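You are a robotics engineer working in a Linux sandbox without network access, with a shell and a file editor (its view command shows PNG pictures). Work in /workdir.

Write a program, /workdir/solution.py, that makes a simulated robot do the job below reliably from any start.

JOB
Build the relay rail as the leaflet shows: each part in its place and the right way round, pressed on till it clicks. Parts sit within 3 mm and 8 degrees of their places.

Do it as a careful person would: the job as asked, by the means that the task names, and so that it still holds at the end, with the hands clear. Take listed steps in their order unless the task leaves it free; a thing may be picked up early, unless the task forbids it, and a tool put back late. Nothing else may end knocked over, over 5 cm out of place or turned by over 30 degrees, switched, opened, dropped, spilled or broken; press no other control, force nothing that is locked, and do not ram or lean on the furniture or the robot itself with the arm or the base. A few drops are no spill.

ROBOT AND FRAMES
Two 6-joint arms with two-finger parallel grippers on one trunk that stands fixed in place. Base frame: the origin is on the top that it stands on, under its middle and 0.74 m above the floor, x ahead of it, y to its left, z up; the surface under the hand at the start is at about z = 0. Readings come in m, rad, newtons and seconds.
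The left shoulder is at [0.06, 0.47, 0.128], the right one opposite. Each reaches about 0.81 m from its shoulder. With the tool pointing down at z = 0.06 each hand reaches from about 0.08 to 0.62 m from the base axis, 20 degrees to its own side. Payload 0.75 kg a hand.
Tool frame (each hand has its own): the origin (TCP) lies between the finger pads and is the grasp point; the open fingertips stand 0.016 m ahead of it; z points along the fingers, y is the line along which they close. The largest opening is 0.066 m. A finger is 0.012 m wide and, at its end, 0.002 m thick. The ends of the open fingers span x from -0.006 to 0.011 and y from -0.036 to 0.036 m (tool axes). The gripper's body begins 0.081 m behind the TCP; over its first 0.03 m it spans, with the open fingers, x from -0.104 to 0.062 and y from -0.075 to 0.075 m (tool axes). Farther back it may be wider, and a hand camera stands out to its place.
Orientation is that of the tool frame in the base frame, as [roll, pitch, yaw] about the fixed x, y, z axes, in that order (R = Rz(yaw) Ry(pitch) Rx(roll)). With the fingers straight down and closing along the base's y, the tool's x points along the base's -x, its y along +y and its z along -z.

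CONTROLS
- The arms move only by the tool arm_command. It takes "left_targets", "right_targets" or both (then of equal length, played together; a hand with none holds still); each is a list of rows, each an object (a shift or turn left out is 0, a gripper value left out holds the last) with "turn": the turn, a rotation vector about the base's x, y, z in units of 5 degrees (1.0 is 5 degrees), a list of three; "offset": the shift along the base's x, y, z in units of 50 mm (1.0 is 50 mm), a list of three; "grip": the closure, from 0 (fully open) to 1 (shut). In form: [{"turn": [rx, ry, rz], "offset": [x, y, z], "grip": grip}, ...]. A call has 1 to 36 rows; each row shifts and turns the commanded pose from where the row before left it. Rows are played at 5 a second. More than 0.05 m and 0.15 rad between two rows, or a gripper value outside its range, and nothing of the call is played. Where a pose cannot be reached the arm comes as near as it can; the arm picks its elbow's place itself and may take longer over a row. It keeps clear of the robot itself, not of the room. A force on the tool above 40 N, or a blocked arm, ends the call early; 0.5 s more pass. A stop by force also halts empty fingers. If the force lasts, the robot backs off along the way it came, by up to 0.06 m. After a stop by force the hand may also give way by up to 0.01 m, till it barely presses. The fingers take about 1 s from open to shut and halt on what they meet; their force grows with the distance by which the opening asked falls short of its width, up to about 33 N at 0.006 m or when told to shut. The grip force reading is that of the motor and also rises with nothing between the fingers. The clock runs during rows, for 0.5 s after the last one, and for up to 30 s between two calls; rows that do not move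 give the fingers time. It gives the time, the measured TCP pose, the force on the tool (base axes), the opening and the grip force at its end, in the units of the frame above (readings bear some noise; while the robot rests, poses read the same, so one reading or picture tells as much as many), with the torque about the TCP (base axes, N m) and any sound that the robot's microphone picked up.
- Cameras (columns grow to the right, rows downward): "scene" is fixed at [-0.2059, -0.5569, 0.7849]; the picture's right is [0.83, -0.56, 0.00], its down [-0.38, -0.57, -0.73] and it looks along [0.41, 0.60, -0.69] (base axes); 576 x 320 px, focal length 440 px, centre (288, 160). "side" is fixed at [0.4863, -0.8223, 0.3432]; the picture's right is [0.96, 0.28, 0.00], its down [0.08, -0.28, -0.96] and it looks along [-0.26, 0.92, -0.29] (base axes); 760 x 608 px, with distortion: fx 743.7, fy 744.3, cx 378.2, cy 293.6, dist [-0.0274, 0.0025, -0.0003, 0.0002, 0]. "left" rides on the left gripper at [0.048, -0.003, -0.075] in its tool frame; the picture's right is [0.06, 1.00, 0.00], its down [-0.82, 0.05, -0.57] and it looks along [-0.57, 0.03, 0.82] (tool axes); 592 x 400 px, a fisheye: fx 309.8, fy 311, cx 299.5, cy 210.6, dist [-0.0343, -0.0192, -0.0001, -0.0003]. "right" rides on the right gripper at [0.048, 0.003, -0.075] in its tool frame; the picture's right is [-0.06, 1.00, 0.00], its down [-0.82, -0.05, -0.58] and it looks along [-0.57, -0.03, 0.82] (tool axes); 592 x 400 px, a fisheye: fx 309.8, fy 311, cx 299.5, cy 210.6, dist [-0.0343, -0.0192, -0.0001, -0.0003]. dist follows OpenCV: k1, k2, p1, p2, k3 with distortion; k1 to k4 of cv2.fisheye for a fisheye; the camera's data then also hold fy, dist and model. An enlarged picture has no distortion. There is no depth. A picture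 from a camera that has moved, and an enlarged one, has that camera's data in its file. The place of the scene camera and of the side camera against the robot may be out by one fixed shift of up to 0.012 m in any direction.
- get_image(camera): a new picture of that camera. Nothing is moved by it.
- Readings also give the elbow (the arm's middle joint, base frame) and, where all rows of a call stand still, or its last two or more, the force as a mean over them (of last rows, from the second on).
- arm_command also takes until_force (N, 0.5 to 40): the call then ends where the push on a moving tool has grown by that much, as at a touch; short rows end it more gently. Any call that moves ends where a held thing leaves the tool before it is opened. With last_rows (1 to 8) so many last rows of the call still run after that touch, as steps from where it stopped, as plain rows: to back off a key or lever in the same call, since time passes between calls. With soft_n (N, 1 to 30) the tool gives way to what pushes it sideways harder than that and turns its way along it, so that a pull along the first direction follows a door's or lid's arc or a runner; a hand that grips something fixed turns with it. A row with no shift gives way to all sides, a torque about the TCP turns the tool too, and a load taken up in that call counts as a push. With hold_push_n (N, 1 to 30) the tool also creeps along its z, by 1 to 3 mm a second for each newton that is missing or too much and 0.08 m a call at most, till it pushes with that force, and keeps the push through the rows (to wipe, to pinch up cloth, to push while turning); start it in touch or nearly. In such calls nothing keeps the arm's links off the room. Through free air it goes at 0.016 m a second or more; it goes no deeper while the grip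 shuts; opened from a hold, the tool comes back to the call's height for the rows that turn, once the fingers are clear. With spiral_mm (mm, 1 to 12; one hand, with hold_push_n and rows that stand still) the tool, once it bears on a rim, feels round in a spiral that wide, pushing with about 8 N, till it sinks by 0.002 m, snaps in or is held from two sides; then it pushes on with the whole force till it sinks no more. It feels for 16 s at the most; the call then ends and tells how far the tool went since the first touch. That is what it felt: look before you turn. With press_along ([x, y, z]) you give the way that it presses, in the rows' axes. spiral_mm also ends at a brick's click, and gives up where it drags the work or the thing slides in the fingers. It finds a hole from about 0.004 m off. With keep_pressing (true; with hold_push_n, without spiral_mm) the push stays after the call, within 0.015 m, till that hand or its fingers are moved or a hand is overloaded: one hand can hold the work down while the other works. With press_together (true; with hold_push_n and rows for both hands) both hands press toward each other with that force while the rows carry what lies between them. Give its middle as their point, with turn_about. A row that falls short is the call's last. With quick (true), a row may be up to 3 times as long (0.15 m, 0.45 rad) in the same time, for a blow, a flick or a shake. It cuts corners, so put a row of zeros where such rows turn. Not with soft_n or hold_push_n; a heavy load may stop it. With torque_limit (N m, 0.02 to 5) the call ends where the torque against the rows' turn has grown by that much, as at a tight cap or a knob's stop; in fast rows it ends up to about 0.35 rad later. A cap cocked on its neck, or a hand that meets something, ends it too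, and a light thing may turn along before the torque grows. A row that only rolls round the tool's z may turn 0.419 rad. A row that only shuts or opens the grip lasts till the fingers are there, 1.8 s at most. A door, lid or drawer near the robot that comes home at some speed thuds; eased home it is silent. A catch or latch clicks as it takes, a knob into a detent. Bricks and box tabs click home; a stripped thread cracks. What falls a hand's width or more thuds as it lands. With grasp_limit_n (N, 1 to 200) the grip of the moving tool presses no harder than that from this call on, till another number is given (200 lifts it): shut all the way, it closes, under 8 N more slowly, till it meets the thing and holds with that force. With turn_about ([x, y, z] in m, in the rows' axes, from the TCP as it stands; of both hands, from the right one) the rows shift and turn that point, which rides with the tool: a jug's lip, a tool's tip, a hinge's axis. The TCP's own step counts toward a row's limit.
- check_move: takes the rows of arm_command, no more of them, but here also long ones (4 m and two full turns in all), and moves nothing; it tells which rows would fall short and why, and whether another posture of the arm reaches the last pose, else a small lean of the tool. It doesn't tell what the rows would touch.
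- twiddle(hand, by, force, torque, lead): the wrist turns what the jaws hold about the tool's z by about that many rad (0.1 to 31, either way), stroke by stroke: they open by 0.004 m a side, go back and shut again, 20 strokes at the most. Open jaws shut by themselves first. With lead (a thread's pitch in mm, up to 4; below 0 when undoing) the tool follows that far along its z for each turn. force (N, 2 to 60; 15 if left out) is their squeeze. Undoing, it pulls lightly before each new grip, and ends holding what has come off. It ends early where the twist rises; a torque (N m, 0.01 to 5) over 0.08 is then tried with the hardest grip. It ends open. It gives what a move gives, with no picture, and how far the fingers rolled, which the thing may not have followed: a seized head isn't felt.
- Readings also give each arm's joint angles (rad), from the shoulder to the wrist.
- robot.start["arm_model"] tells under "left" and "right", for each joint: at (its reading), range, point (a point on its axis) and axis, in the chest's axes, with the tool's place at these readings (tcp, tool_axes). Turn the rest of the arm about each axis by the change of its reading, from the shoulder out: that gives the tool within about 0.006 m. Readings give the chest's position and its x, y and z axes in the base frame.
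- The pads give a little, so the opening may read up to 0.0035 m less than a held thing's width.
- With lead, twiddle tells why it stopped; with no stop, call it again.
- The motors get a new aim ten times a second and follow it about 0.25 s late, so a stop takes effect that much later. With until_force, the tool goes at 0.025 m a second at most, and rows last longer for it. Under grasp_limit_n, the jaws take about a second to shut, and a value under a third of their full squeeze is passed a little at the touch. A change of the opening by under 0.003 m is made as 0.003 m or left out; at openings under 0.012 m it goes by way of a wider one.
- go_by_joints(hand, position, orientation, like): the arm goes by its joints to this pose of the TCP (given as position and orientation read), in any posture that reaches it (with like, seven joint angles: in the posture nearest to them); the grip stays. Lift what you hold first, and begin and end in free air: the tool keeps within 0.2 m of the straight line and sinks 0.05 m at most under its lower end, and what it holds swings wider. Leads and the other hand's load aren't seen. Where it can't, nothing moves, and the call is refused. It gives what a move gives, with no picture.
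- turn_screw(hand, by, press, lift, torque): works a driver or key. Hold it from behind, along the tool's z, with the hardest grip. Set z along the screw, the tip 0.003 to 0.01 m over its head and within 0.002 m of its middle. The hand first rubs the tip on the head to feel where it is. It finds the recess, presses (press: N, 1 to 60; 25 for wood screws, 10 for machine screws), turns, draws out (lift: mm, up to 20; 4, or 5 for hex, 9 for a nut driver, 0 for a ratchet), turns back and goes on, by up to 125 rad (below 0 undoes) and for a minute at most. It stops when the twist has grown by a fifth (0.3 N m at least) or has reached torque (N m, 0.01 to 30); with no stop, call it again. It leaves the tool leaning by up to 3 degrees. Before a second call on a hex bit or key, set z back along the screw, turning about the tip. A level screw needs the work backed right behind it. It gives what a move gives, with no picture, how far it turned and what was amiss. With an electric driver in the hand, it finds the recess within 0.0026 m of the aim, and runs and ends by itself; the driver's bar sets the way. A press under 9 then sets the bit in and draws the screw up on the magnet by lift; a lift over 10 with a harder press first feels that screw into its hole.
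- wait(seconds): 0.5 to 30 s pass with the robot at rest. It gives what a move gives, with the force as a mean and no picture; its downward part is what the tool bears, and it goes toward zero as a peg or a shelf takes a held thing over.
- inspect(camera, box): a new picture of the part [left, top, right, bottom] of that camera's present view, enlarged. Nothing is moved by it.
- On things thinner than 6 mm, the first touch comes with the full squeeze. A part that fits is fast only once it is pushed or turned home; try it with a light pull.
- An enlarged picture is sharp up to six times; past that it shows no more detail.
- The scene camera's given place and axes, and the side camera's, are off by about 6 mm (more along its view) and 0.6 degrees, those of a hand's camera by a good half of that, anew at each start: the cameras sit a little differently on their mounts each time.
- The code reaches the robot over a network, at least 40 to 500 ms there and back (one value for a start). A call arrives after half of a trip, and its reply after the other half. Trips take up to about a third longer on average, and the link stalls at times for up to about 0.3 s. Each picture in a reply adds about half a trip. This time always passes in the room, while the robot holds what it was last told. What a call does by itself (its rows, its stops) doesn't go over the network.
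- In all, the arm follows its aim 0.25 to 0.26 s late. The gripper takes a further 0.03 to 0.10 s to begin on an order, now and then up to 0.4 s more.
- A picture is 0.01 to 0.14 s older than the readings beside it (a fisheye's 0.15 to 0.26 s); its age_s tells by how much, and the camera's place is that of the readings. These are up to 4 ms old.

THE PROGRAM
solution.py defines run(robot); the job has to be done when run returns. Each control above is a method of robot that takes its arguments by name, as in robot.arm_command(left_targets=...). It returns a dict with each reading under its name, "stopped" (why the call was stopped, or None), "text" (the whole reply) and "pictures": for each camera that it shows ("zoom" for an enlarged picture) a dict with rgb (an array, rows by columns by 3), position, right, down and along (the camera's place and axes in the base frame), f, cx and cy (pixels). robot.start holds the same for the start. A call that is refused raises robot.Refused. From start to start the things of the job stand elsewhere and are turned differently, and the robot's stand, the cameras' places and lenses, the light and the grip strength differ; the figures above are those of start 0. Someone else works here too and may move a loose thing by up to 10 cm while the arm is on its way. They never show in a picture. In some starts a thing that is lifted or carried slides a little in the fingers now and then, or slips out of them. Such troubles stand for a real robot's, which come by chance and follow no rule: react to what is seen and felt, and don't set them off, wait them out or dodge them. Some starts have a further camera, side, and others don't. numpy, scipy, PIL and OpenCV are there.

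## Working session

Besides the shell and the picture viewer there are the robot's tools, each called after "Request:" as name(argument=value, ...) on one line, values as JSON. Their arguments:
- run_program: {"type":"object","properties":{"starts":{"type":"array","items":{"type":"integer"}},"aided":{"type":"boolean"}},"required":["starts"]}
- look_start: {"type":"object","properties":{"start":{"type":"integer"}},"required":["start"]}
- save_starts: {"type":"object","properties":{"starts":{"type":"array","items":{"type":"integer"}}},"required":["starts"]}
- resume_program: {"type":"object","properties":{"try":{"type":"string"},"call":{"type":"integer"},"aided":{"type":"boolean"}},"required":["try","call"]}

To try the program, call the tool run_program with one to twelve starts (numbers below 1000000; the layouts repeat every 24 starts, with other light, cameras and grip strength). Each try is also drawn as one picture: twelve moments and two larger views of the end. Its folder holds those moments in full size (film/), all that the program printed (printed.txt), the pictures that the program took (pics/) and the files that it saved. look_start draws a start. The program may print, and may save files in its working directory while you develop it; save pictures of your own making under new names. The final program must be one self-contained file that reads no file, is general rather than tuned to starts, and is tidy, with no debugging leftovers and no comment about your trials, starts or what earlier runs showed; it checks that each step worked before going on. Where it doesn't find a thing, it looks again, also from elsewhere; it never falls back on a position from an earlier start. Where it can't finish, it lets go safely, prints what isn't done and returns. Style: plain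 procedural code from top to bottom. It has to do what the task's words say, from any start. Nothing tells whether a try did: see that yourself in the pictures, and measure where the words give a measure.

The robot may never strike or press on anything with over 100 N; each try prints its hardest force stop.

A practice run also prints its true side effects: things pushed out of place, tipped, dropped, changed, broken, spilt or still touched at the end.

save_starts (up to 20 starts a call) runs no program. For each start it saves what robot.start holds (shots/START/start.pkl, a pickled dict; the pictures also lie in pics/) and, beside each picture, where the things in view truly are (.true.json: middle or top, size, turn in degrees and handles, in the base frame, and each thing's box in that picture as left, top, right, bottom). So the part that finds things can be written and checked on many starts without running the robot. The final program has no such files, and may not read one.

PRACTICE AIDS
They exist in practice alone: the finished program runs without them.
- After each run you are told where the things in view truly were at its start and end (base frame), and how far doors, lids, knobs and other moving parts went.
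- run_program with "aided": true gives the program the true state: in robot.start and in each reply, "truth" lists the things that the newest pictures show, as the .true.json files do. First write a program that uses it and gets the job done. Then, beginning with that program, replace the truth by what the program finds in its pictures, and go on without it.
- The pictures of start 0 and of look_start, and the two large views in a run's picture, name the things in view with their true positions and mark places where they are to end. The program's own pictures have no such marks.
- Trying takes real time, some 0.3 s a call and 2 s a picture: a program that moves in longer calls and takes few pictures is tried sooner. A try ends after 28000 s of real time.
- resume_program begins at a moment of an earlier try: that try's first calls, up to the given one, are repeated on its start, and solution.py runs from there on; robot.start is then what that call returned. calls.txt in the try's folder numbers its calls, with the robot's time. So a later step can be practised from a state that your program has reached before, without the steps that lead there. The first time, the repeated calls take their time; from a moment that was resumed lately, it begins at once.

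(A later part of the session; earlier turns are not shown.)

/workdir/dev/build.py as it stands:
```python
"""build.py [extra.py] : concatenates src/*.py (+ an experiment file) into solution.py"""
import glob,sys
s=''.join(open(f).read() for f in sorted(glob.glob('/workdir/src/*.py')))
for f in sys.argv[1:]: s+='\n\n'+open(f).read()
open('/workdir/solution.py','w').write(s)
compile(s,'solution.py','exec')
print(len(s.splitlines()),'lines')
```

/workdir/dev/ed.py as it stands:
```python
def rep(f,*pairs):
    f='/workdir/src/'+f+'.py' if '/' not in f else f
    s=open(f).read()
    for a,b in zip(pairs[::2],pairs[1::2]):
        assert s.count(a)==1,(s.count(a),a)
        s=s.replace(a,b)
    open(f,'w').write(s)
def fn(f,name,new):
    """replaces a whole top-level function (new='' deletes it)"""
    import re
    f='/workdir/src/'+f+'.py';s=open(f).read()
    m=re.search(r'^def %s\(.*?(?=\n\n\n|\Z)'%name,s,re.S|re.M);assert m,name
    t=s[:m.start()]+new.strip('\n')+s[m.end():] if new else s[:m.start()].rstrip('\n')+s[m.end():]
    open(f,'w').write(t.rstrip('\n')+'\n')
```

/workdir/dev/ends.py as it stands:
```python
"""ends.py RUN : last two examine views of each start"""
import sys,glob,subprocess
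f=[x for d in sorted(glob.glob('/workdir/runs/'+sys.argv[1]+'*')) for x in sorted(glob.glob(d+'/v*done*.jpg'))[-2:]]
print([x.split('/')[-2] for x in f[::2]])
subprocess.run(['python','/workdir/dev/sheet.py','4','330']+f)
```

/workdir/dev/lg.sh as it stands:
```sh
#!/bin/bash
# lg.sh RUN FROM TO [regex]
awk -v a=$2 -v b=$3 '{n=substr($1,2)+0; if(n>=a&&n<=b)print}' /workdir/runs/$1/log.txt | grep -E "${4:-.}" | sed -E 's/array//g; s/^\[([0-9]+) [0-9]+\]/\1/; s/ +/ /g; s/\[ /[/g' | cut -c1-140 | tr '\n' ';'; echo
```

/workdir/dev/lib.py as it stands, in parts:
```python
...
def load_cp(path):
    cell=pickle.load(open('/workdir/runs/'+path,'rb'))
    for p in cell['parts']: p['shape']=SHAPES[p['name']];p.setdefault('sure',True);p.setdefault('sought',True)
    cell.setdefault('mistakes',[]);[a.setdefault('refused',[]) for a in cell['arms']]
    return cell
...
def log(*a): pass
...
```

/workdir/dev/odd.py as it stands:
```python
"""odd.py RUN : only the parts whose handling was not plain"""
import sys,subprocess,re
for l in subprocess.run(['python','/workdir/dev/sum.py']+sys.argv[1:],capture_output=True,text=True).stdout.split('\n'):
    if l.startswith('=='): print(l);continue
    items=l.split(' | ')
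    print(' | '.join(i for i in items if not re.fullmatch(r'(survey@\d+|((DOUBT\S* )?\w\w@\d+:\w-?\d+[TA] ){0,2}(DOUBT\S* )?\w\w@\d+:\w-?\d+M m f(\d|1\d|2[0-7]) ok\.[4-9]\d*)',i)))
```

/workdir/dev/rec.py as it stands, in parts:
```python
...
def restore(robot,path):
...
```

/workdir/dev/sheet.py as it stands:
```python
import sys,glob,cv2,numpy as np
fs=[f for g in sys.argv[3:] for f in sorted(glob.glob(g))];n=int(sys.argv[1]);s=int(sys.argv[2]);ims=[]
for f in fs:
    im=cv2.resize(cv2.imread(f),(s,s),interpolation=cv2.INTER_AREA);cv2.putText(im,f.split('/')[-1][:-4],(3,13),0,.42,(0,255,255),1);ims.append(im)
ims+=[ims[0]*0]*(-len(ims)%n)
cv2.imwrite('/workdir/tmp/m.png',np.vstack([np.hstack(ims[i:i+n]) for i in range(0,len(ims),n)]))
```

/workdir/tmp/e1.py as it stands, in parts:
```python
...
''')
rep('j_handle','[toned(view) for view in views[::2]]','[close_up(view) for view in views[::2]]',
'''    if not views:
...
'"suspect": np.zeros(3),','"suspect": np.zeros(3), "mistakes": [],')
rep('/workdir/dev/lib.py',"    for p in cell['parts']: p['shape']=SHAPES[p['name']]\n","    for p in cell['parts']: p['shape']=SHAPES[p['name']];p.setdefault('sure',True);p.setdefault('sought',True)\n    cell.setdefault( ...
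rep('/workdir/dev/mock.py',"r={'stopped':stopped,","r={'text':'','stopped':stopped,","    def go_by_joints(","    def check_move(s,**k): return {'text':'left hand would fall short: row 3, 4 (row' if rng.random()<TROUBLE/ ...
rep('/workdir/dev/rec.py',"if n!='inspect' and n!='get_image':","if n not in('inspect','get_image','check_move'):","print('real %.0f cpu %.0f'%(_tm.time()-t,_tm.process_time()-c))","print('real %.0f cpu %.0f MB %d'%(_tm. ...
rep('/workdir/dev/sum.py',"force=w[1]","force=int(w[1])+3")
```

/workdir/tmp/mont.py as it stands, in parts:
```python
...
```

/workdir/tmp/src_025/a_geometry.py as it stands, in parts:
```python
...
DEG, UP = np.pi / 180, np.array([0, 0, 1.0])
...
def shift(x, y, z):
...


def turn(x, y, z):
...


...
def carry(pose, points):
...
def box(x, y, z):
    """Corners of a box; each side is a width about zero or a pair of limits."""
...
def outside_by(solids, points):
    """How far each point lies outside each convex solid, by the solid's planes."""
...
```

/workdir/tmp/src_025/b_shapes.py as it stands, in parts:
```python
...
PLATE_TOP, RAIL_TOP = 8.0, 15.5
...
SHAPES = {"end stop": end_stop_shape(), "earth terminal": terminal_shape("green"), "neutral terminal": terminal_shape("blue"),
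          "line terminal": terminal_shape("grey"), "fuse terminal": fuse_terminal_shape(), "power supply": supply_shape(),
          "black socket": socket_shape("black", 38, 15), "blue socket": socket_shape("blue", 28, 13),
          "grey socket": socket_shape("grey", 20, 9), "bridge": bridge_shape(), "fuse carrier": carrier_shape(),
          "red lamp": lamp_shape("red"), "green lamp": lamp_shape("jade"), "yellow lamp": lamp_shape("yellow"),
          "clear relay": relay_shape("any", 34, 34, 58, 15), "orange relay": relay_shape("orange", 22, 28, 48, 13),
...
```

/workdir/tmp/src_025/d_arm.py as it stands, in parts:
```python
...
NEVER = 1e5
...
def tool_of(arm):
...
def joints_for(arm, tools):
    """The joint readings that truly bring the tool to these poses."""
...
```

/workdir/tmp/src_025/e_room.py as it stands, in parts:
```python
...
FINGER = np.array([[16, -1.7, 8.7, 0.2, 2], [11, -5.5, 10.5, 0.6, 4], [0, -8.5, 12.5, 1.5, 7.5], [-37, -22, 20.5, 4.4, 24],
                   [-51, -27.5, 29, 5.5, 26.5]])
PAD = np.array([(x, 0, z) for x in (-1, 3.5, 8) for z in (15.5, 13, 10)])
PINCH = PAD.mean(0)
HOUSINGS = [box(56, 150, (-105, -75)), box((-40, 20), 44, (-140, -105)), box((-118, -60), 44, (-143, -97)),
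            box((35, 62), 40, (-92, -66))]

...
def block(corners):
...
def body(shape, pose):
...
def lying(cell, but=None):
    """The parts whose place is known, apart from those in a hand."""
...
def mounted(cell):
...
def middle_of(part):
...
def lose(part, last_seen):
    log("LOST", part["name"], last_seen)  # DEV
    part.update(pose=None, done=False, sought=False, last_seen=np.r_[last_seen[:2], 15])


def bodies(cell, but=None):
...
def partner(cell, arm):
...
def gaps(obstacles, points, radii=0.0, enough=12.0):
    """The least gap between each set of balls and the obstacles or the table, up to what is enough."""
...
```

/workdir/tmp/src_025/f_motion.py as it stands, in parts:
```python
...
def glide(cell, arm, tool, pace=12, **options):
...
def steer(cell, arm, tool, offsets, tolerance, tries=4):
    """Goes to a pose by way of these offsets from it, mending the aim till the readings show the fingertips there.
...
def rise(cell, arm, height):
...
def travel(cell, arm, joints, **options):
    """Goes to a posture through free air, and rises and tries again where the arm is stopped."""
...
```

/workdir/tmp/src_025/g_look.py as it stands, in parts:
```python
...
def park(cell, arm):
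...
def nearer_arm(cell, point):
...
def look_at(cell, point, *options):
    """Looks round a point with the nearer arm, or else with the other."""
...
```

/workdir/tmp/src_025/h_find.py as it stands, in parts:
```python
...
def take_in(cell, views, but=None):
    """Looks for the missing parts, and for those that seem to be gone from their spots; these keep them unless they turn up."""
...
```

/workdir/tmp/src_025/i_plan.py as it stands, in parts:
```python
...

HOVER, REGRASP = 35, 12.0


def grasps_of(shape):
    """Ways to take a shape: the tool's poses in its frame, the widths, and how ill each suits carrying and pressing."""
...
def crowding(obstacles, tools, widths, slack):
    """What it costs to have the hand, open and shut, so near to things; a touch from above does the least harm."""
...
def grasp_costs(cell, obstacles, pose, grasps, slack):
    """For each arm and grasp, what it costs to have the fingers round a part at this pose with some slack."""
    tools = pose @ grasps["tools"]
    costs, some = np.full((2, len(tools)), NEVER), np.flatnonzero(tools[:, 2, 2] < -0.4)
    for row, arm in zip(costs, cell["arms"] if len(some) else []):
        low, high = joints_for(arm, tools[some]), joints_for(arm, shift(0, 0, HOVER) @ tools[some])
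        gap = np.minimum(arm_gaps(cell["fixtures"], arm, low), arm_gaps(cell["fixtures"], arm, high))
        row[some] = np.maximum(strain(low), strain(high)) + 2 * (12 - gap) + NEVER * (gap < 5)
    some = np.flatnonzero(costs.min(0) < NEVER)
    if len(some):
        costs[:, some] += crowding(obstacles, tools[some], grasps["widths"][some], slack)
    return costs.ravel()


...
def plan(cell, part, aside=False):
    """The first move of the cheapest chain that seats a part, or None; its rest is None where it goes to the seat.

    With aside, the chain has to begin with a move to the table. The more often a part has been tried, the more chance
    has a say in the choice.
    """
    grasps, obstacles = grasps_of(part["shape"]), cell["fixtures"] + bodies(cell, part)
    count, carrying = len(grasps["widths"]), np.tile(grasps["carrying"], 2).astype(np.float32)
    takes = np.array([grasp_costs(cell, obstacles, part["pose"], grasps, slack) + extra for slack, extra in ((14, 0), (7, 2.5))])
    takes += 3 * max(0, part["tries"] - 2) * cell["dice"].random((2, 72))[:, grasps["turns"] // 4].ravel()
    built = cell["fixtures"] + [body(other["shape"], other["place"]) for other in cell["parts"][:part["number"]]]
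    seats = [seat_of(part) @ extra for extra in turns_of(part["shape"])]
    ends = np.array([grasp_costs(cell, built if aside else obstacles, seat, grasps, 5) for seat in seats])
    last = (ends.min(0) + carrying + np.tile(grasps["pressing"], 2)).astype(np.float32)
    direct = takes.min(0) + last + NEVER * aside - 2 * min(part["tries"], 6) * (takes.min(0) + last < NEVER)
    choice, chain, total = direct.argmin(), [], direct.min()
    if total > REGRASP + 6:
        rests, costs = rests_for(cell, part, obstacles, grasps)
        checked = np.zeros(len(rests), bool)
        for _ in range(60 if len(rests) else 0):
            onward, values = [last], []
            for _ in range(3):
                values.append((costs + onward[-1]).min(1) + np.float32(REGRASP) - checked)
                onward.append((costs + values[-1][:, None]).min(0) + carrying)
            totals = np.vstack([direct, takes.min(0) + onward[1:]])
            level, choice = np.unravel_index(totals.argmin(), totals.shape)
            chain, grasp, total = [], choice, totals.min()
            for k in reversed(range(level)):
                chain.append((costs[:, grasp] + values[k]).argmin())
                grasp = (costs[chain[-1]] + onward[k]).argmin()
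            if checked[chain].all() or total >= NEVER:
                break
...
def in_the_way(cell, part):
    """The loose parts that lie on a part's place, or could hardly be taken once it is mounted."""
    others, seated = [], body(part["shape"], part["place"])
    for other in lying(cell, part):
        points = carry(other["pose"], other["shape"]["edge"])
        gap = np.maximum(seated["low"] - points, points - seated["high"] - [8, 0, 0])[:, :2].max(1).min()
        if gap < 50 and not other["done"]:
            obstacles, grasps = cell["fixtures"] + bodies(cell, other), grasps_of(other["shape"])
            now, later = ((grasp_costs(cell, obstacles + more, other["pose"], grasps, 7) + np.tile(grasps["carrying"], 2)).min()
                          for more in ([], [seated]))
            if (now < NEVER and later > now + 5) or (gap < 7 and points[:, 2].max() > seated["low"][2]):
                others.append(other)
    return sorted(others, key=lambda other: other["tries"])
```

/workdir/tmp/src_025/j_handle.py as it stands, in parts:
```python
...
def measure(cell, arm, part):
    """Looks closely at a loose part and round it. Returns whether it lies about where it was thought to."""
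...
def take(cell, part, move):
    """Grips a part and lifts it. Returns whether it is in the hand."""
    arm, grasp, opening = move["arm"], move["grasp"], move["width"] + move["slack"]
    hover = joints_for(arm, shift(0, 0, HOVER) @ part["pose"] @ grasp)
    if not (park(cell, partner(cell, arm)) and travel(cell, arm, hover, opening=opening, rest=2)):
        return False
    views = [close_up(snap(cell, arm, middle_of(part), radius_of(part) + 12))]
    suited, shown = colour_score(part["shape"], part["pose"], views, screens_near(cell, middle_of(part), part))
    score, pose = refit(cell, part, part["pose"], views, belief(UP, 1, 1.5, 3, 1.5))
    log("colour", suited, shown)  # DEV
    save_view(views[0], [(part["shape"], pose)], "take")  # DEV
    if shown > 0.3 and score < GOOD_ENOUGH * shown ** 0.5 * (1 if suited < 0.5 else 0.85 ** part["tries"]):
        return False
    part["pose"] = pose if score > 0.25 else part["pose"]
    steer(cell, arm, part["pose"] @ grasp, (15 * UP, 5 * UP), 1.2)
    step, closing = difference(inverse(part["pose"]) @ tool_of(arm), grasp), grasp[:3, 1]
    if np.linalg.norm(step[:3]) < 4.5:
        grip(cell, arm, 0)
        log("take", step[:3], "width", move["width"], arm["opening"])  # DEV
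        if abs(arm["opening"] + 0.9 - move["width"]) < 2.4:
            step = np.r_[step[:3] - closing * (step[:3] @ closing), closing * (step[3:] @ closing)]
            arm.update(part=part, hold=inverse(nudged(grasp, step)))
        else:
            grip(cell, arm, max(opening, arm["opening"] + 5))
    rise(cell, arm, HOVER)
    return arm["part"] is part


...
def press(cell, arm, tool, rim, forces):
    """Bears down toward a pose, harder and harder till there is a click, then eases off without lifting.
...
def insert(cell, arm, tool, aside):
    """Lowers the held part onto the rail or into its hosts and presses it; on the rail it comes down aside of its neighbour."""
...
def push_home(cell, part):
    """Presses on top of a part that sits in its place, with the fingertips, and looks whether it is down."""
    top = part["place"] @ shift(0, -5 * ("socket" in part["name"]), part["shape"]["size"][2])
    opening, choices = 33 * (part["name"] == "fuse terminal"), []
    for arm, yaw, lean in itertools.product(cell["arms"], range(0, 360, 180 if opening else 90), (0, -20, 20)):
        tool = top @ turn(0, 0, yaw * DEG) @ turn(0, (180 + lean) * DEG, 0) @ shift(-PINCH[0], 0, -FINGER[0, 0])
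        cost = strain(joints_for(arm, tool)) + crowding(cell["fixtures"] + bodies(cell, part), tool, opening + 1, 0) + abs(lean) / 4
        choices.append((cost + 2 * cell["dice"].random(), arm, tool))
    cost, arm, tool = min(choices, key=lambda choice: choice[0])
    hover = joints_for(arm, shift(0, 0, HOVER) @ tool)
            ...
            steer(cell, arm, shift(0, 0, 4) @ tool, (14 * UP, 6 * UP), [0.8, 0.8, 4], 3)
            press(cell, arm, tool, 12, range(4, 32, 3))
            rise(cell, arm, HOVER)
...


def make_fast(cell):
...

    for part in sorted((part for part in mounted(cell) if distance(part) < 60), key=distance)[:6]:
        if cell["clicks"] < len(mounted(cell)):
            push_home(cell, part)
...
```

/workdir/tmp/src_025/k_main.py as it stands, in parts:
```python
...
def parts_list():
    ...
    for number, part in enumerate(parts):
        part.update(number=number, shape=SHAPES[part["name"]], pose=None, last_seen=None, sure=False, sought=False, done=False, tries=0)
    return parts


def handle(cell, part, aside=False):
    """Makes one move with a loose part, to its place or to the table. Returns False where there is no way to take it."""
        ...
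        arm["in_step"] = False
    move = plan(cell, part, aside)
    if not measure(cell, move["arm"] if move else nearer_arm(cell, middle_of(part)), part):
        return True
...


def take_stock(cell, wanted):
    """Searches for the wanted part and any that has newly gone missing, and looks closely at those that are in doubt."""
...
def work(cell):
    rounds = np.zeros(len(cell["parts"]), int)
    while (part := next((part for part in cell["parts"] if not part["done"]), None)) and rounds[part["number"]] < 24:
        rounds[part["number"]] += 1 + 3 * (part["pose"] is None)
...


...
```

```bash
cd /workdir && cat > tmp/e3.py <<'E'
import sys;sys.path.insert(0,'/workdir/dev')
from ed import *
rep('i_plan','''        for _ in range(60 if len(rests) else 0):
            onward, values = [last], []
            for _ in range(3):
                values.append((costs + onward[-1]).min(1) + np.float32(REGRASP) - checked)
''','''        for attempt in range(90 if len(rests) else 0):
            onward, values, toll = [last], [], np.where(checked, REGRASP - 1, REGRASP + (attempt / 25) ** 4).astype(np.float32)
            for _ in range(3):
                values.append((costs + onward[-1]).min(1) + toll)
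''','''HOVER, REGRASP = 35, 12.0
''','''HOVER, REGRASP = 35, 12.0
RIDGES = [block(box(278, y, (PLATE_TOP, RAIL_TOP + 2))) for y in ((-17.5, -12.5), (12.5, 17.5))]  # shutting fingers catch on these
''','''crowding(obstacles, tools[some], grasps["widths"][some], slack)''','''crowding(obstacles + RIDGES, tools[some], grasps["widths"][some], slack)''',
'''    built = cell["fixtures"] +''','''    for closing in part["missed"]:
        takes += 10 * np.tile(np.abs(grasps["tools"][:, :3, 1] @ part["pose"][:3, :3].T @ closing) > 0.9, 2)
    built = cell["fixtures"] +''')
rep('e_room','part.update(pose=None, done=False, sought=False,','part.update(pose=None, done=False, sought=False, missed=[],')
rep('j_handle','''    rise(cell, arm, HOVER)
    return arm["part"] is part
''','''    part["missed"] = [] if arm["part"] else part["missed"] + [tool_of(arm)[:3, 1]]
    rise(cell, arm, HOVER)
    return arm["part"] is part


def shove(cell, part):
    """Pushes a part a little way with the shut fingers, toward where it can be taken more easily."""
    shape, pose, obstacles, choices = part["shape"], part["pose"], cell["fixtures"] + bodies(cell, part), []
    hands = np.array([turn(0, 0, yaw * DEG) @ turn(0, (180 + lean) * DEG, 0) @ TIP for yaw in range(0, 360, 30) for lean in (0, -25, 25)])
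    hands, own = {"tools": hands, "widths": np.ones(len(hands))}, body(shape, pose)
    bulk, points = carry(pose, shape["hulls"][0]), carry(pose, shape["face"][::2]) + 2 * UP
    for angle, share in itertools.product(range(0, 360, 30), (0, 0.6)):
        way, middle = turn(0, 0, angle * DEG)[:3, 0], (middle_of(part) + bulk.mean(0)) / 2
        line = middle + share * (bulk[:, 2].max() - middle[2]) * UP - np.arange(0, 80, 2)[:, None] * way
        start = line[np.argmax(outside_by(own["solids"], line).min(1) > 11)]
        length = 5 * np.cumprod(gaps(obstacles, points + np.arange(5, 30, 5)[:, None, None] * way) > 0).sum()
        if length:
            costs = grasp_costs(cell, obstacles + [own], shift(*start), hands, 0)
            costs += sum(grasp_costs(cell, obstacles, shift(*(start + way * (length + 8) * k)), hands, 0) for k in (0.5, 1))
            after = grasp_costs(cell, obstacles, shift(*way * length) @ pose, grasps_of(shape), 14).min()
            choices.append((costs.min() / 3 + min(after, 40) - length + 8 * share + 8 * cell["dice"].random(), costs.argmin(), start, way, length))
    cost, choice, start, way, length = min(choices, key=lambda choice: choice[0], default=(NEVER, 0, UP, UP, 0))
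    arm, tool = cell["arms"][choice // len(hands["tools"])], shift(*start) @ hands["tools"][choice % len(hands["tools"])]
    log("SHOVE", part["name"], arm["name"], cost, start, way, length)  # DEV
    if cost < NEVER / 4 and park(cell, partner(cell, arm)) and travel(cell, arm, joints_for(arm, shift(0, 0, HOVER) @ tool), opening=0, rest=5):
        if steer(cell, arm, tool, (15 * UP, 5 * UP), 2, 1):
            steer(cell, arm, shift(*way * (length + 8)) @ tool, -np.arange(length + 2, 0, -6)[:, None] * way, 3, 1)
            pushed = max(0, (tool_of(arm) - tool)[:3, 3] @ way - 8)
            part.update(pose=shift(*way * pushed) @ pose, sure=False)
            glide(cell, arm, shift(*way * -5) @ tool_of(arm))
        rise(cell, arm, HOVER)
    part["missed"] = []
''','''@ shift(-PINCH[0], 0, -FINGER[0, 0])''','@ TIP')
rep('e_room','''PINCH = PAD.mean(0)
''','''PINCH = PAD.mean(0)
TIP = shift(-PINCH[0], 0, -FINGER[0, 0])  # the tool as seen from between its fingertips
''')
rep('k_main','done=False, tries=0)','done=False, tries=0, missed=[])','''    move = plan(cell, part, aside)
    log(''','''    move = plan(cell, part, aside) if len(part["missed"]) < 3 else None
    log(''')
fn('k_main','advance','''
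def free_up(cell, part):
    """For a part that can't be taken: by turns, moves the nearest loose part away, and shoves the part itself."""
    spots = np.array([middle_of(part), part["place"][:3, 3]])
    distance, number = min(((np.linalg.norm(spots - middle_of(other), axis=1).min() + 15 * other["tries"], other["number"])
                            for other in lying(cell, part) if not other["done"]), default=(NEVER, 0))
    if not (distance < 60 + 20 * part["tries"] and part["tries"] % 2 and handle(cell, cell["parts"][number], aside=True)):
        shove(cell, part)


def advance(cell, part):
    """Does the next thing that brings a part nearer to being mounted: finds it, makes room, or moves it."""
    if part["tries"] > 2:
        take_in(cell, look_at(cell, part["place"][:3, 3], 290, [150], 2))
    take_stock(cell, part)
    if part["pose"] is not None:
        first = (in_the_way(cell, part) + [part])[0]
        if not handle(cell, first, aside=first is not part):
            free_up(cell, first)
''')
rep('i_plan','''            if (now < NEVER and later > now + 5) or (gap < 7 and points[:, 2].max() > seated["low"][2]):
                others.append(other)''','''            patience = 12 if gap < 7 and points[:, 2].max() > seated["low"][2] else 6 * (later > now + 5 or later >= NEVER)
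            if other["tries"] < patience:
                others.append(other)''')
rep('k_main','rounds[part["number"]] < 24','rounds[part["number"]] < 32')
rep('/workdir/dev/lib.py',"p.setdefault('sure',True)","p.setdefault('missed',[]);p.setdefault('sure',True)")
rep('/workdir/dev/rec.py',"    for p in cell['parts']: p['shape']=SHAPES[p['name']]\n    return cell","    for p in cell['parts']: p['shape']=SHAPES[p['name']];p.setdefault('missed',[])\n    return cell")
E
python tmp/e3.py && cat > tmp/b34.py <<'E'
import sys;sys.path.insert(0,'dev')
import lib
from lib import *
def cp_before(d,n): return '%s/cp%d.pkl'%(d,max(k for k in (int(f.split('cp')[-1][:-4]) for f in glob.glob('runs/%s/cp*.pkl'%d)) if k<=n))
lib.log=lambda *a:print(*a) if a[0]=='SHOVE' else 0
lib.park=lambda *a:False
for d,n,k,aside in(('025_start33',175,1,False),('025_start34',378,15,True),('025_start32',630,15,True),('025_start91',632,13,True),('025_start91',770,11,False),('024_start30',610,6,False)):
    c=load_cp(cp_before(d,n));p=c['parts'][k];t=time.time();m=plan(c,p,aside)
    print(d,p['name'],'%.1fs'%(time.time()-t),m and (m['cost'].round(),m['width'],carry(p['pose']@m['grasp'],[3.5,0,16]),(p['pose']@m['grasp'])[:3,2]),middle_of(p))
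    t=time.time();shove(c,p);print('%.1fs'%(time.time()-t))
E
python tmp/b34.py
```

```text
025_start33 earth terminal 5.3s (np.float64(27.0), np.float64(46.0), array([-254.78,  157.33,    4.11]), array([-0.01, -0.  , -1.  ])) [-251.21  140.71    7.29]
SHOVE earth terminal left -23.84335818184002 [-252.99  181.02    7.28] [-0. -1.  0.] 25
0.7s
025_start34 yellow lamp 5.6s (np.float64(46.0), np.float64(30.0), array([-15.39,  28.63,  11.12]), array([ 0.  , -0.35, -0.94])) [-15.33  26.54  12.92]
SHOVE yellow lamp left -18.854065015421146 [-17.4    6.49  12.93] [0. 1. 0.] 25
1.8s
025_start32 yellow lamp 3.4s (np.float64(41.0), np.float64(30.0), array([ 95.52, -28.31,  10.78]), array([ 0.01,  0.17, -0.98])) [ 95.43 -25.66  12.7 ]
SHOVE yellow lamp left -20.760047208120024 [ 69.36 -25.71  12.68] [1. 0. 0.] 25
1.8s
025_start91 red lamp 2.2s (np.float64(84.0), np.float64(15.0), array([121.54,   4.23,  14.25]), array([ 0.34,  0.13, -0.93])) [116.06   2.41  14.1 ]
SHOVE red lamp left -24.091593524024276 [88.09  1.75 14.05] [1. 0. 0.] 25
1.0s
025_start91 bridge 5.6s (np.float64(61.0), np.float64(28.0), array([-254.3 , -120.33,    1.09]), array([-0.15, -0.09, -0.99])) [-262.73 -126.85    2.83]
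SHOVE bridge left 5.568753809862067 [-288.61 -113.23    5.55] [ 0.87 -0.5   0.  ] 25
1.3s
024_start30 power supply 3.2s (np.float64(27.0), np.float64(45.0), array([ 15.89, -86.5 ,  34.92]), array([ 0.49, -0.16, -0.86])) [ 39.99 -97.61  21.93]
SHOVE power supply right -24.205472429288456 [ 12.58 -60.3   21.86] [ 0.5  -0.87  0.  ] 25
0.8s
```

```bash
cd /workdir && ls runs/025_start91/cp1??.pkl | head -1; cat > tmp/x_shove.py <<'E'
def run(robot):
    cell=restore(robot,'025_start91/cp109.pkl')
    for k in (13,13,11,6,14,17):
        p=cell['parts'][k]
        for a in cell['arms']: a['in_step']=False
        take_stock(cell,p)
        if p['pose'] is None: continue
        measure(cell,nearer_arm(cell,middle_of(p)),p);m=middle_of(p)
        shove(cell,p);log('expect',middle_of(p)-m)
        take_stock(cell,p)
        if p['pose'] is not None: log('GOT',middle_of(p)-m)
E
python dev/build.py tmp/x_shove.py dev/rec.py; sed -n 108,111p runs/025_start91/calls.txt | cut -c1-100
```

```text
runs/025_start91/cp110.pkl
2145 lines
108 280.2 s inspect
109 283.7 s arm_command
110 283.8 s inspect
111 314.8 s go_by_joints
```

```bash
cd /workdir && sed -i 's/cp109/cp110/' tmp/x_shove.py && python dev/build.py tmp/x_shove.py dev/rec.py
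```

```text
2145 lines
```

Request:
resume_program(try="025_start91", call=110)

```text
start 91: the program ran to its end; ended at 589 s after 184 calls; force stops 0; side effects: none; picture: runs/026_start91/film.png
truly, at the start (base frame, m): end stop middle [0.271, 0.45, 0.021], turned -93.0 degrees; earth terminal middle [0.446, 0.437, 0.008], turned 173.0 degrees; neutral terminal middle [0.437, 0.541, 0.008], turned 174.0 degrees; line terminal middle [0.135, 0.266, 0.008], turned 66.0 degrees; line terminal middle [0.34, 0.329, 0.008], turned -11.0 degrees; fuse terminal middle [0.269, 0.555, 0.009], turned 82.0 degrees; rail power supply middle [0.179, 0.075, 0.018], turned -172.0 degrees; rail socket middle [0.397, -0.235, 0.016], turned 44.0 degrees; rail socket middle [0.232, -0.148, 0.016], turned -6.0 degrees; rail socket middle [0.107, -0.026, 0.01], turned -56.0 degrees; end stop middle [0.277, 0.483, 0.021], turned -87.0 degrees; terminal bridge middle [0.148, 0.362, 0.005], turned -52.0 degrees; fuse carrier middle [0.347, 0.533, 0.008], turned 101.0 degrees; lamp module middle [0.277, -0.016, 0.014], turned -162.0 degrees; lamp module middle [0.347, 0.132, 0.009], turned -146.0 degrees; lamp module middle [0.431, 0.352, 0.005], turned 72.0 degrees
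truly, at the end (base frame, m): end stop middle [0.271, 0.45, 0.021], turned -93.0 degrees; earth terminal middle [0.446, 0.437, 0.008], turned 173.0 degrees; neutral terminal middle [0.437, 0.541, 0.008], turned 174.0 degrees; line terminal middle [0.135, 0.266, 0.008], turned 66.0 degrees; line terminal middle [0.34, 0.329, 0.008], turned -11.0 degrees; fuse terminal middle [0.269, 0.555, 0.009], turned 82.0 degrees; rail power supply middle [0.183, 0.099, 0.018], turned -177.0 degrees; rail socket middle [0.397, -0.235, 0.016], turned 44.0 degrees; rail socket middle [0.232, -0.148, 0.016], turned -6.0 degrees; rail socket middle [0.107, -0.026, 0.01], turned -56.0 degrees; end stop middle [0.277, 0.483, 0.021], turned -87.0 degrees; terminal bridge middle [0.165, 0.378, 0.005], turned -49.0 degrees; fuse carrier middle [0.347, 0.533, 0.008], turned 101.0 degrees; lamp module middle [0.278, -0.068, 0.007], turned -180.0 degrees; lamp module middle [0.344, 0.11, 0.005], turned 179.0 degrees; lamp module middle [0.431, 0.352, 0.005], turned 72.0 degrees
real 206 cpu 20 MB 338
```

```bash
cd /workdir && dev/lg.sh 026_start91 100 200 'SHOVE|GOT|expect|LOST|REPLY|Trace|route|REFUSED'; python dev/sheet.py 6 220 'runs/026_start91/v*measure0*'
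```

```text
119 SHOVE red lamp left -18.46 [88.07 1.82 13.57] [1. 0. 0.] 25;132 expect [24.76 0. 0. ];139 GOT [27.22 1.11 -0.08];146 SHOVE red lamp left -21.25 [115.11 3.26 13.68] [1. 0. 0.] 25;160 expect [25.02 0. 0. ];167 GOT [24.57 -0.09 -6.68];176 SHOVE bridge left 4.25 [-249.03 -149.95 2.79] [-0.5 0.87 0. ] 25;200 expect [-12.54 21.72 0. ];
```

```bash
cd /workdir && python - <<'E'
import sys;sys.path.insert(0,'/workdir/dev')
from ed import *
rep('j_handle','''    for part in sorted((part for part in mounted(cell) if distance(part) < 60), key=distance)[:6]:
''','''    suspects = sorted((part for part in mounted(cell) if distance(part) < 60), key=distance)
    for part in suspects[:6] + suspects[:1]:
''','press(cell, arm, tool, 12, range(4, 32, 3))','press(cell, arm, tool, 12, range(4, 35, 3))')
E
python dev/build.py dev/rec.py && cp -r src tmp/src_027
```

```text
2133 lines
```

Request:
run_program(starts=[37,38,39,40,41,42,46])

```text
start 37: the program ran to its end; ended at 2547 s after 1250 calls; force stops 0; side effects: none; picture: runs/027_start37/film.png
truly, at the start (base frame, m): end stop middle [0.252, 0.345, 0.021], turned -65.0 degrees; earth terminal middle [0.434, 0.364, 0.008], turned -106.0 degrees; neutral terminal middle [0.54, 0.278, 0.008], turned 85.0 degrees; line terminal middle [0.254, 0.432, 0.008], turned -36.0 degrees; line terminal middle [0.425, 0.279, 0.008], turned 4.0 degrees; fuse terminal middle [0.118, 0.212, 0.009], turned -147.0 degrees; rail power supply middle [0.06, -0.129, 0.018], turned -95.0 degrees; rail socket middle [0.387, -0.298, 0.016], turned 143.0 degrees; rail socket middle [0.197, -0.308, 0.016], turned -52.0 degrees; rail socket middle [0.186, -0.197, 0.01], turned -80.0 degrees; end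 stop middle [0.271, 0.241, 0.021], turned -55.0 degrees; terminal bridge middle [0.243, 0.177, 0.005], turned 13.0 degrees; fuse carrier middle [0.347, -0.005, 0.013], turned 0.0 degrees; lamp module middle [0.277, -0.109, 0.014], turned -20.0 degrees; lamp module middle [0.214, -0.076, 0.013], turned -94.0 degrees; lamp module middle [0.36, 0.184, 0.005], turned 110.0 degrees
truly, at the end (base frame, m): end stop middle [0.275, -0.124, 0.032], turned 91.0 degrees; earth terminal middle [0.275, 0.111, 0.039], turned 90.0 degrees; neutral terminal middle [0.275, 0.095, 0.039], turned -90.0 degrees; line terminal middle [0.275, 0.078, 0.039], turned -90.0 degrees; line terminal middle [0.275, 0.062, 0.039], turned -90.0 degrees; fuse terminal middle [0.275, 0.044, 0.034], turned -90.0 degrees; rail power supply middle [0.275, 0.009, 0.041], turned -90.0 degrees; rail socket middle [0.275, -0.036, 0.027], turned -90.0 degrees; rail socket middle [0.275, -0.077, 0.027], turned -90.0 degrees; rail socket middle [0.275, -0.109, 0.027], turned -90.0 degrees; end stop middle [0.275, 0.124, 0.032], turned 90.0 degrees; terminal bridge middle [0.275, 0.07, 0.069], turned 90.0 degrees; fuse carrier middle [0.275, 0.044, 0.064], turned -90.0 degrees; lamp module middle [0.256, -0.036, 0.049], turned 90.0 degrees; lamp module middle [0.256, -0.077, 0.049], turned 90.0 degrees; lamp module middle [0.256, -0.109, 0.049], turned 91.0 degrees
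All parts are mounted.
real 2073 cpu 181 MB 432

start 38: the program ran to its end; ended at 2206 s after 1148 calls; force stops 0; side effects: none; picture: runs/027_start38/film.png
truly, at the start (base frame, m): end stop middle [0.25, 0.324, 0.021], turned -83.0 degrees; earth terminal middle [0.45, 0.229, 0.008], turned 33.0 degrees; neutral terminal middle [0.395, 0.422, 0.008], turned 140.0 degrees; line terminal middle [0.097, 0.323, 0.008], turned -42.0 degrees; line terminal middle [0.124, 0.131, 0.008], turned 4.0 degrees; fuse terminal middle [0.142, 0.015, 0.009], turned 36.0 degrees; rail power supply middle [0.049, -0.261, 0.018], turned -73.0 degrees; rail socket middle [0.305, -0.305, 0.016], turned -49.0 degrees; rail socket middle [0.475, -0.309, 0.016], turned -101.0 degrees; rail socket middle [0.177, -0.243, 0.01], turned 65.0 degrees; end stop middle [0.256, 0.406, 0.021], turned -69.0 degrees; terminal bridge middle [0.332, 0.233, 0.005], turned -76.0 degrees; fuse carrier middle [0.438, 0.3, 0.008], turned -56.0 degrees; lamp module middle [0.186, 0.185, 0.005], turned 141.0 degrees; lamp module middle [0.31, 0.349, 0.005], turned -78.0 degrees; lamp module middle [0.309, 0.148, 0.013], turned -60.0 degrees
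truly, at the end (base frame, m): end stop middle [0.275, 0.124, 0.032], turned -91.0 degrees; earth terminal middle [0.275, 0.111, 0.039], turned 90.0 degrees; neutral terminal middle [0.275, 0.094, 0.039], turned 90.0 degrees; line terminal middle [0.275, 0.062, 0.039], turned -90.0 degrees; line terminal middle [0.275, 0.078, 0.039], turned 90.0 degrees; fuse terminal middle [0.275, 0.044, 0.034], turned 90.0 degrees; rail power supply middle [0.275, 0.009, 0.041], turned -90.0 degrees; rail socket middle [0.275, -0.036, 0.027], turned -90.0 degrees; rail socket middle [0.275, -0.077, 0.027], turned -90.0 degrees; rail socket middle [0.275, -0.109, 0.027], turned -90.0 degrees; end stop middle [0.275, -0.124, 0.032], turned 90.0 degrees; terminal bridge middle [0.275, 0.07, 0.069], turned 90.0 degrees; fuse carrier middle [0.275, 0.044, 0.064], turned 90.0 degrees; lamp module middle [0.256, -0.036, 0.049], turned 90.0 degrees; lamp module middle [0.256, -0.077, 0.049], turned 90.0 degrees; lamp module middle [0.255, -0.109, 0.049], turned 90.0 degrees
All parts are mounted.
real 1884 cpu 171 MB 433

start 39: the program ran to its end; ended at 2281 s after 1301 calls; force stops 0; side effects: none; picture: runs/027_start39/film.png
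truly, at the start (base frame, m): end stop middle [0.237, 0.235, 0.021], turned -93.0 degrees; earth terminal middle [0.356, -0.015, 0.028], turned 156.0 degrees; neutral terminal middle [0.479, 0.315, 0.008], turned 6.0 degrees; line terminal middle [0.35, 0.287, 0.008], turned -157.0 degrees; line terminal middle [0.133, 0.233, 0.008], turned -137.0 degrees; fuse terminal middle [0.292, 0.43, 0.009], turned 83.0 degrees; rail power supply middle [0.527, -0.32, 0.018], turned -111.0 degrees; rail socket middle [0.199, -0.281, 0.016], turned 103.0 degrees; rail socket middle [0.041, -0.113, 0.016], turned 101.0 degrees; rail socket middle [0.159, -0.066, 0.01], turned 62.0 degrees; end stop middle [0.321, 0.372, 0.021], turned -66.0 degrees; terminal bridge middle [0.346, 0.11, 0.008], turned 122.0 degrees; fuse carrier middle [0.348, 0.183, 0.008], turned 139.0 degrees; lamp module middle [0.45, -0.173, 0.005], turned -88.0 degrees; lamp module middle [0.273, 0.018, 0.014], turned 27.0 degrees; lamp module middle [0.366, -0.114, 0.005], turned 5.0 degrees
truly, at the end (base frame, m): end stop middle [0.275, 0.124, 0.032], turned 90.0 degrees; earth terminal middle [0.275, 0.111, 0.039], turned -90.0 degrees; neutral terminal middle [0.275, 0.094, 0.039], turned -90.0 degrees; line terminal middle [0.275, 0.078, 0.039], turned -90.0 degrees; line terminal middle [0.275, 0.062, 0.039], turned -90.0 degrees; fuse terminal middle [0.275, 0.044, 0.034], turned -90.0 degrees; rail power supply middle [0.275, 0.009, 0.041], turned -90.0 degrees; rail socket middle [0.275, -0.036, 0.027], turned -90.0 degrees; rail socket middle [0.275, -0.077, 0.027], turned -89.0 degrees; rail socket middle [0.275, -0.109, 0.027], turned -90.0 degrees; end stop middle [0.275, -0.124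, 0.032], turned 90.0 degrees; terminal bridge middle [0.275, 0.07, 0.069], turned 90.0 degrees; fuse carrier middle [0.275, 0.044, 0.065], turned -90.0 degrees; lamp module middle [0.255, -0.036, 0.049], turned 90.0 degrees; lamp module middle [0.256, -0.077, 0.049], turned 91.0 degrees; lamp module middle [0.255, -0.108, 0.049], turned 90.0 degrees
All parts are mounted.
real 1952 cpu 186 MB 432

start 40: the program ran to its end; ended at 2341 s after 1266 calls; force stops 0; side effects: none; picture: runs/027_start40/film.png
truly, at the start (base frame, m): end stop middle [0.175, 0.165, 0.021], turned -60.0 degrees; earth terminal middle [0.128, 0.077, 0.008], turned -110.0 degrees; neutral terminal middle [0.425, 0.418, 0.008], turned 74.0 degrees; line terminal middle [0.31, 0.476, 0.008], turned 68.0 degrees; line terminal middle [0.4, 0.279, 0.008], turned -2.0 degrees; fuse terminal middle [0.453, 0.002, 0.009], turned -2.0 degrees; rail power supply middle [0.134, -0.073, 0.018], turned -70.0 degrees; rail socket middle [0.097, -0.25, 0.016], turned 18.0 degrees; rail socket middle [0.52, -0.271, 0.016], turned -93.0 degrees; rail socket middle [0.25, -0.246, 0.01], turned -6.0 degrees; end stop middle [0.22, 0.281, 0.021], turned -64.0 degrees; terminal bridge middle [0.216, 0.064, 0.014], turned -116.0 degrees; fuse carrier middle [0.351, 0.187, 0.008], turned 123.0 degrees; lamp module middle [0.446, 0.161, 0.005], turned -89.0 degrees; lamp module middle [0.318, -0.201, 0.005], turned 83.0 degrees; lamp module middle [0.444, 0.094, 0.005], turned 146.0 degrees
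truly, at the end (base frame, m): end stop middle [0.275, 0.124, 0.032], turned 90.0 degrees; earth terminal middle [0.275, 0.111, 0.039], turned 91.0 degrees; neutral terminal middle [0.275, 0.094, 0.039], turned 90.0 degrees; line terminal middle [0.275, 0.078, 0.039], turned -90.0 degrees; line terminal middle [0.275, 0.062, 0.039], turned -90.0 degrees; fuse terminal middle [0.275, 0.044, 0.034], turned 90.0 degrees; rail power supply middle [0.275, 0.009, 0.041], turned -90.0 degrees; rail socket middle [0.275, -0.036, 0.027], turned -90.0 degrees; rail socket middle [0.275, -0.077, 0.027], turned -90.0 degrees; rail socket middle [0.275, -0.109, 0.027], turned -90.0 degrees; end stop middle [0.275, -0.124, 0.032], turned 90.0 degrees; terminal bridge middle [0.275, 0.07, 0.069], turned 90.0 degrees; fuse carrier middle [0.275, 0.044, 0.065], turned 90.0 degrees; lamp module middle [0.255, -0.036, 0.049], turned 90.0 degrees; lamp module middle [0.256, -0.077, 0.049], turned 90.0 degrees; lamp module middle [0.255, -0.108, 0.049], turned 90.0 degrees
All parts are mounted.
real 2018 cpu 209 MB 432

start 41: the program ran to its end; ended at 2617 s after 1210 calls; force stops 0; side effects: none; picture: runs/027_start41/film.png
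truly, at the start (base frame, m): end stop middle [0.285, 0.236, 0.021], turned -61.0 degrees; earth terminal middle [0.133, 0.269, 0.008], turned -2.0 degrees; neutral terminal middle [0.164, 0.071, 0.008], turned 157.0 degrees; line terminal middle [0.231, 0.443, 0.008], turned 160.0 degrees; line terminal middle [0.368, 0.267, 0.008], turned 177.0 degrees; fuse terminal middle [0.122, 0.182, 0.009], turned 16.0 degrees; rail power supply middle [0.042, -0.187, 0.018], turned 144.0 degrees; rail socket middle [0.407, -0.265, 0.016], turned 2.0 degrees; rail socket middle [0.485, -0.352, 0.016], turned -60.0 degrees; rail socket middle [0.155, -0.341, 0.01], turned 31.0 degrees; end stop middle [0.367, 0.391, 0.021], turned -119.0 degrees; terminal bridge middle [0.446, 0.077, 0.005], turned 23.0 degrees; fuse carrier middle [0.356, 0.177, 0.008], turned 23.0 degrees; lamp module middle [0.349, -0.358, 0.005], turned -56.0 degrees; lamp module middle [0.33, 0.036, 0.013], turned -64.0 degrees; lamp module middle [0.196, 0.204, 0.005], turned -68.0 degrees
truly, at the end (base frame, m): end stop middle [0.275, -0.124, 0.032], turned 90.0 degrees; earth terminal middle [0.275, 0.111, 0.039], turned 91.0 degrees; neutral terminal middle [0.275, 0.094, 0.039], turned -90.0 degrees; line terminal middle [0.275, 0.078, 0.039], turned -90.0 degrees; line terminal middle [0.275, 0.062, 0.039], turned -90.0 degrees; fuse terminal middle [0.275, 0.044, 0.034], turned 90.0 degrees; rail power supply middle [0.275, 0.009, 0.041], turned -91.0 degrees; rail socket middle [0.275, -0.036, 0.027], turned -90.0 degrees; rail socket middle [0.275, -0.077, 0.027], turned -90.0 degrees; rail socket middle [0.275, -0.109, 0.027], turned -90.0 degrees; end stop middle [0.275, 0.124, 0.032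], turned -90.0 degrees; terminal bridge middle [0.275, 0.07, 0.069], turned 90.0 degrees; fuse carrier middle [0.275, 0.044, 0.065], turned 90.0 degrees; lamp module middle [0.255, -0.036, 0.049], turned 91.0 degrees; lamp module middle [0.256, -0.077, 0.049], turned 90.0 degrees; lamp module middle [0.256, -0.109, 0.049], turned 90.0 degrees
All parts are mounted.
real 2140 cpu 189 MB 433

start 42: the program ran to its end; ended at 2077 s after 1149 calls; force stops 0; side effects: none; picture: runs/027_start42/film.png
truly, at the start (base frame, m): end stop middle [0.242, 0.306, 0.021], turned -121.0 degrees; earth terminal middle [0.12, 0.174, 0.008], turned 99.0 degrees; neutral terminal middle [0.242, 0.469, 0.008], turned -146.0 degrees; line terminal middle [0.348, 0.153, 0.028], turned 20.0 degrees; line terminal middle [0.238, 0.231, 0.008], turned -109.0 degrees; fuse terminal middle [0.144, 0.294, 0.009], turned 7.0 degrees; rail power supply middle [0.396, -0.255, 0.018], turned 110.0 degrees; rail socket middle [0.312, -0.353, 0.016], turned -87.0 degrees; rail socket middle [0.18, -0.224, 0.016], turned -5.0 degrees; rail socket middle [0.136, -0.349, 0.01], turned 58.0 degrees; end stop middle [0.322, 0.264, 0.021], turned -85.0 degrees; terminal bridge middle [0.329, 0.217, 0.005], turned -164.0 degrees; fuse carrier middle [0.398, 0.286, 0.008], turned -174.0 degrees; lamp module middle [0.246, -0.026, 0.013], turned 9.0 degrees; lamp module middle [0.489, 0.283, 0.005], turned -44.0 degrees; lamp module middle [0.376, 0.226, 0.005], turned 163.0 degrees
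truly, at the end (base frame, m): end stop middle [0.275, 0.124, 0.032], turned -91.0 degrees; earth terminal middle [0.275, 0.111, 0.039], turned 90.0 degrees; neutral terminal middle [0.275, 0.094, 0.039], turned -90.0 degrees; line terminal middle [0.275, 0.062, 0.039], turned 90.0 degrees; line terminal middle [0.275, 0.078, 0.039], turned -90.0 degrees; fuse terminal middle [0.275, 0.044, 0.034], turned -90.0 degrees; rail power supply middle [0.275, 0.009, 0.041], turned -90.0 degrees; rail socket middle [0.275, -0.036, 0.027], turned -90.0 degrees; rail socket middle [0.275, -0.077, 0.027], turned -90.0 degrees; rail socket middle [0.275, -0.109, 0.027], turned -91.0 degrees; end stop middle [0.275, -0.124, 0.032], turned -90.0 degrees; terminal bridge middle [0.275, 0.07, 0.069], turned 90.0 degrees; fuse carrier middle [0.275, 0.044, 0.065], turned 90.0 degrees; lamp module middle [0.256, -0.036, 0.049], turned 90.0 degrees; lamp module middle [0.255, -0.076, 0.049], turned 89.0 degrees; lamp module middle [0.255, -0.108, 0.049], turned 89.0 degrees
All parts are mounted.
real 1722 cpu 132 MB 432

start 46: the program ran to its end; ended at 2329 s after 1228 calls; force stops 0; side effects: none; picture: runs/027_start46/film.png
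truly, at the start (base frame, m): end stop middle [0.202, 0.404, 0.021], turned -108.0 degrees; earth terminal middle [0.197, 0.551, 0.008], turned 51.0 degrees; neutral terminal middle [0.318, 0.525, 0.008], turned -179.0 degrees; line terminal middle [0.15, 0.323, 0.008], turned -74.0 degrees; line terminal middle [0.349, 0.323, 0.008], turned 31.0 degrees; fuse terminal middle [0.137, 0.172, 0.009], turned 7.0 degrees; rail power supply middle [0.46, -0.245, 0.018], turned -72.0 degrees; rail socket middle [0.114, 0.073, 0.016], turned -142.0 degrees; rail socket middle [0.187, -0.221, 0.016], turned -163.0 degrees; rail socket middle [0.277, -0.16, 0.01], turned 106.0 degrees; end stop middle [0.437, 0.389, 0.021], turned -65.0 degrees; terminal bridge middle [0.338, 0.09, 0.012], turned 80.0 degrees; fuse carrier middle [0.368, -0.139, 0.008], turned 11.0 degrees; lamp module middle [0.239, 0.212, 0.013], turned 61.0 degrees; lamp module middle [0.243, 0.162, 0.013], turned 177.0 degrees; lamp module middle [0.454, -0.038, 0.005], turned -85.0 degrees
truly, at the end (base frame, m): end stop middle [0.275, 0.224, 0.032], turned -90.0 degrees; earth terminal middle [0.275, 0.211, 0.039], turned -90.0 degrees; neutral terminal middle [0.275, 0.194, 0.039], turned -90.0 degrees; line terminal middle [0.275, 0.162, 0.039], turned -90.0 degrees; line terminal middle [0.275, 0.178, 0.039], turned -91.0 degrees; fuse terminal middle [0.275, 0.144, 0.034], turned -90.0 degrees; rail power supply middle [0.275, 0.109, 0.041], turned -90.0 degrees; rail socket middle [0.275, 0.064, 0.027], turned -90.0 degrees; rail socket middle [0.275, 0.023, 0.027], turned -90.0 degrees; rail socket middle [0.275, -0.009, 0.027], turned -90.0 degrees; end stop middle [0.275, -0.024,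 0.032], turned 90.0 degrees; terminal bridge middle [0.275, 0.17, 0.069], turned 90.0 degrees; fuse carrier middle [0.275, 0.144, 0.065], turned -90.0 degrees; lamp module middle [0.256, 0.065, 0.049], turned 89.0 degrees; lamp module middle [0.256, 0.024, 0.049], turned 90.0 degrees; lamp module middle [0.255, -0.009, 0.049], turned 90.0 degrees
All parts are mounted.
real 1958 cpu 185 MB 442
```

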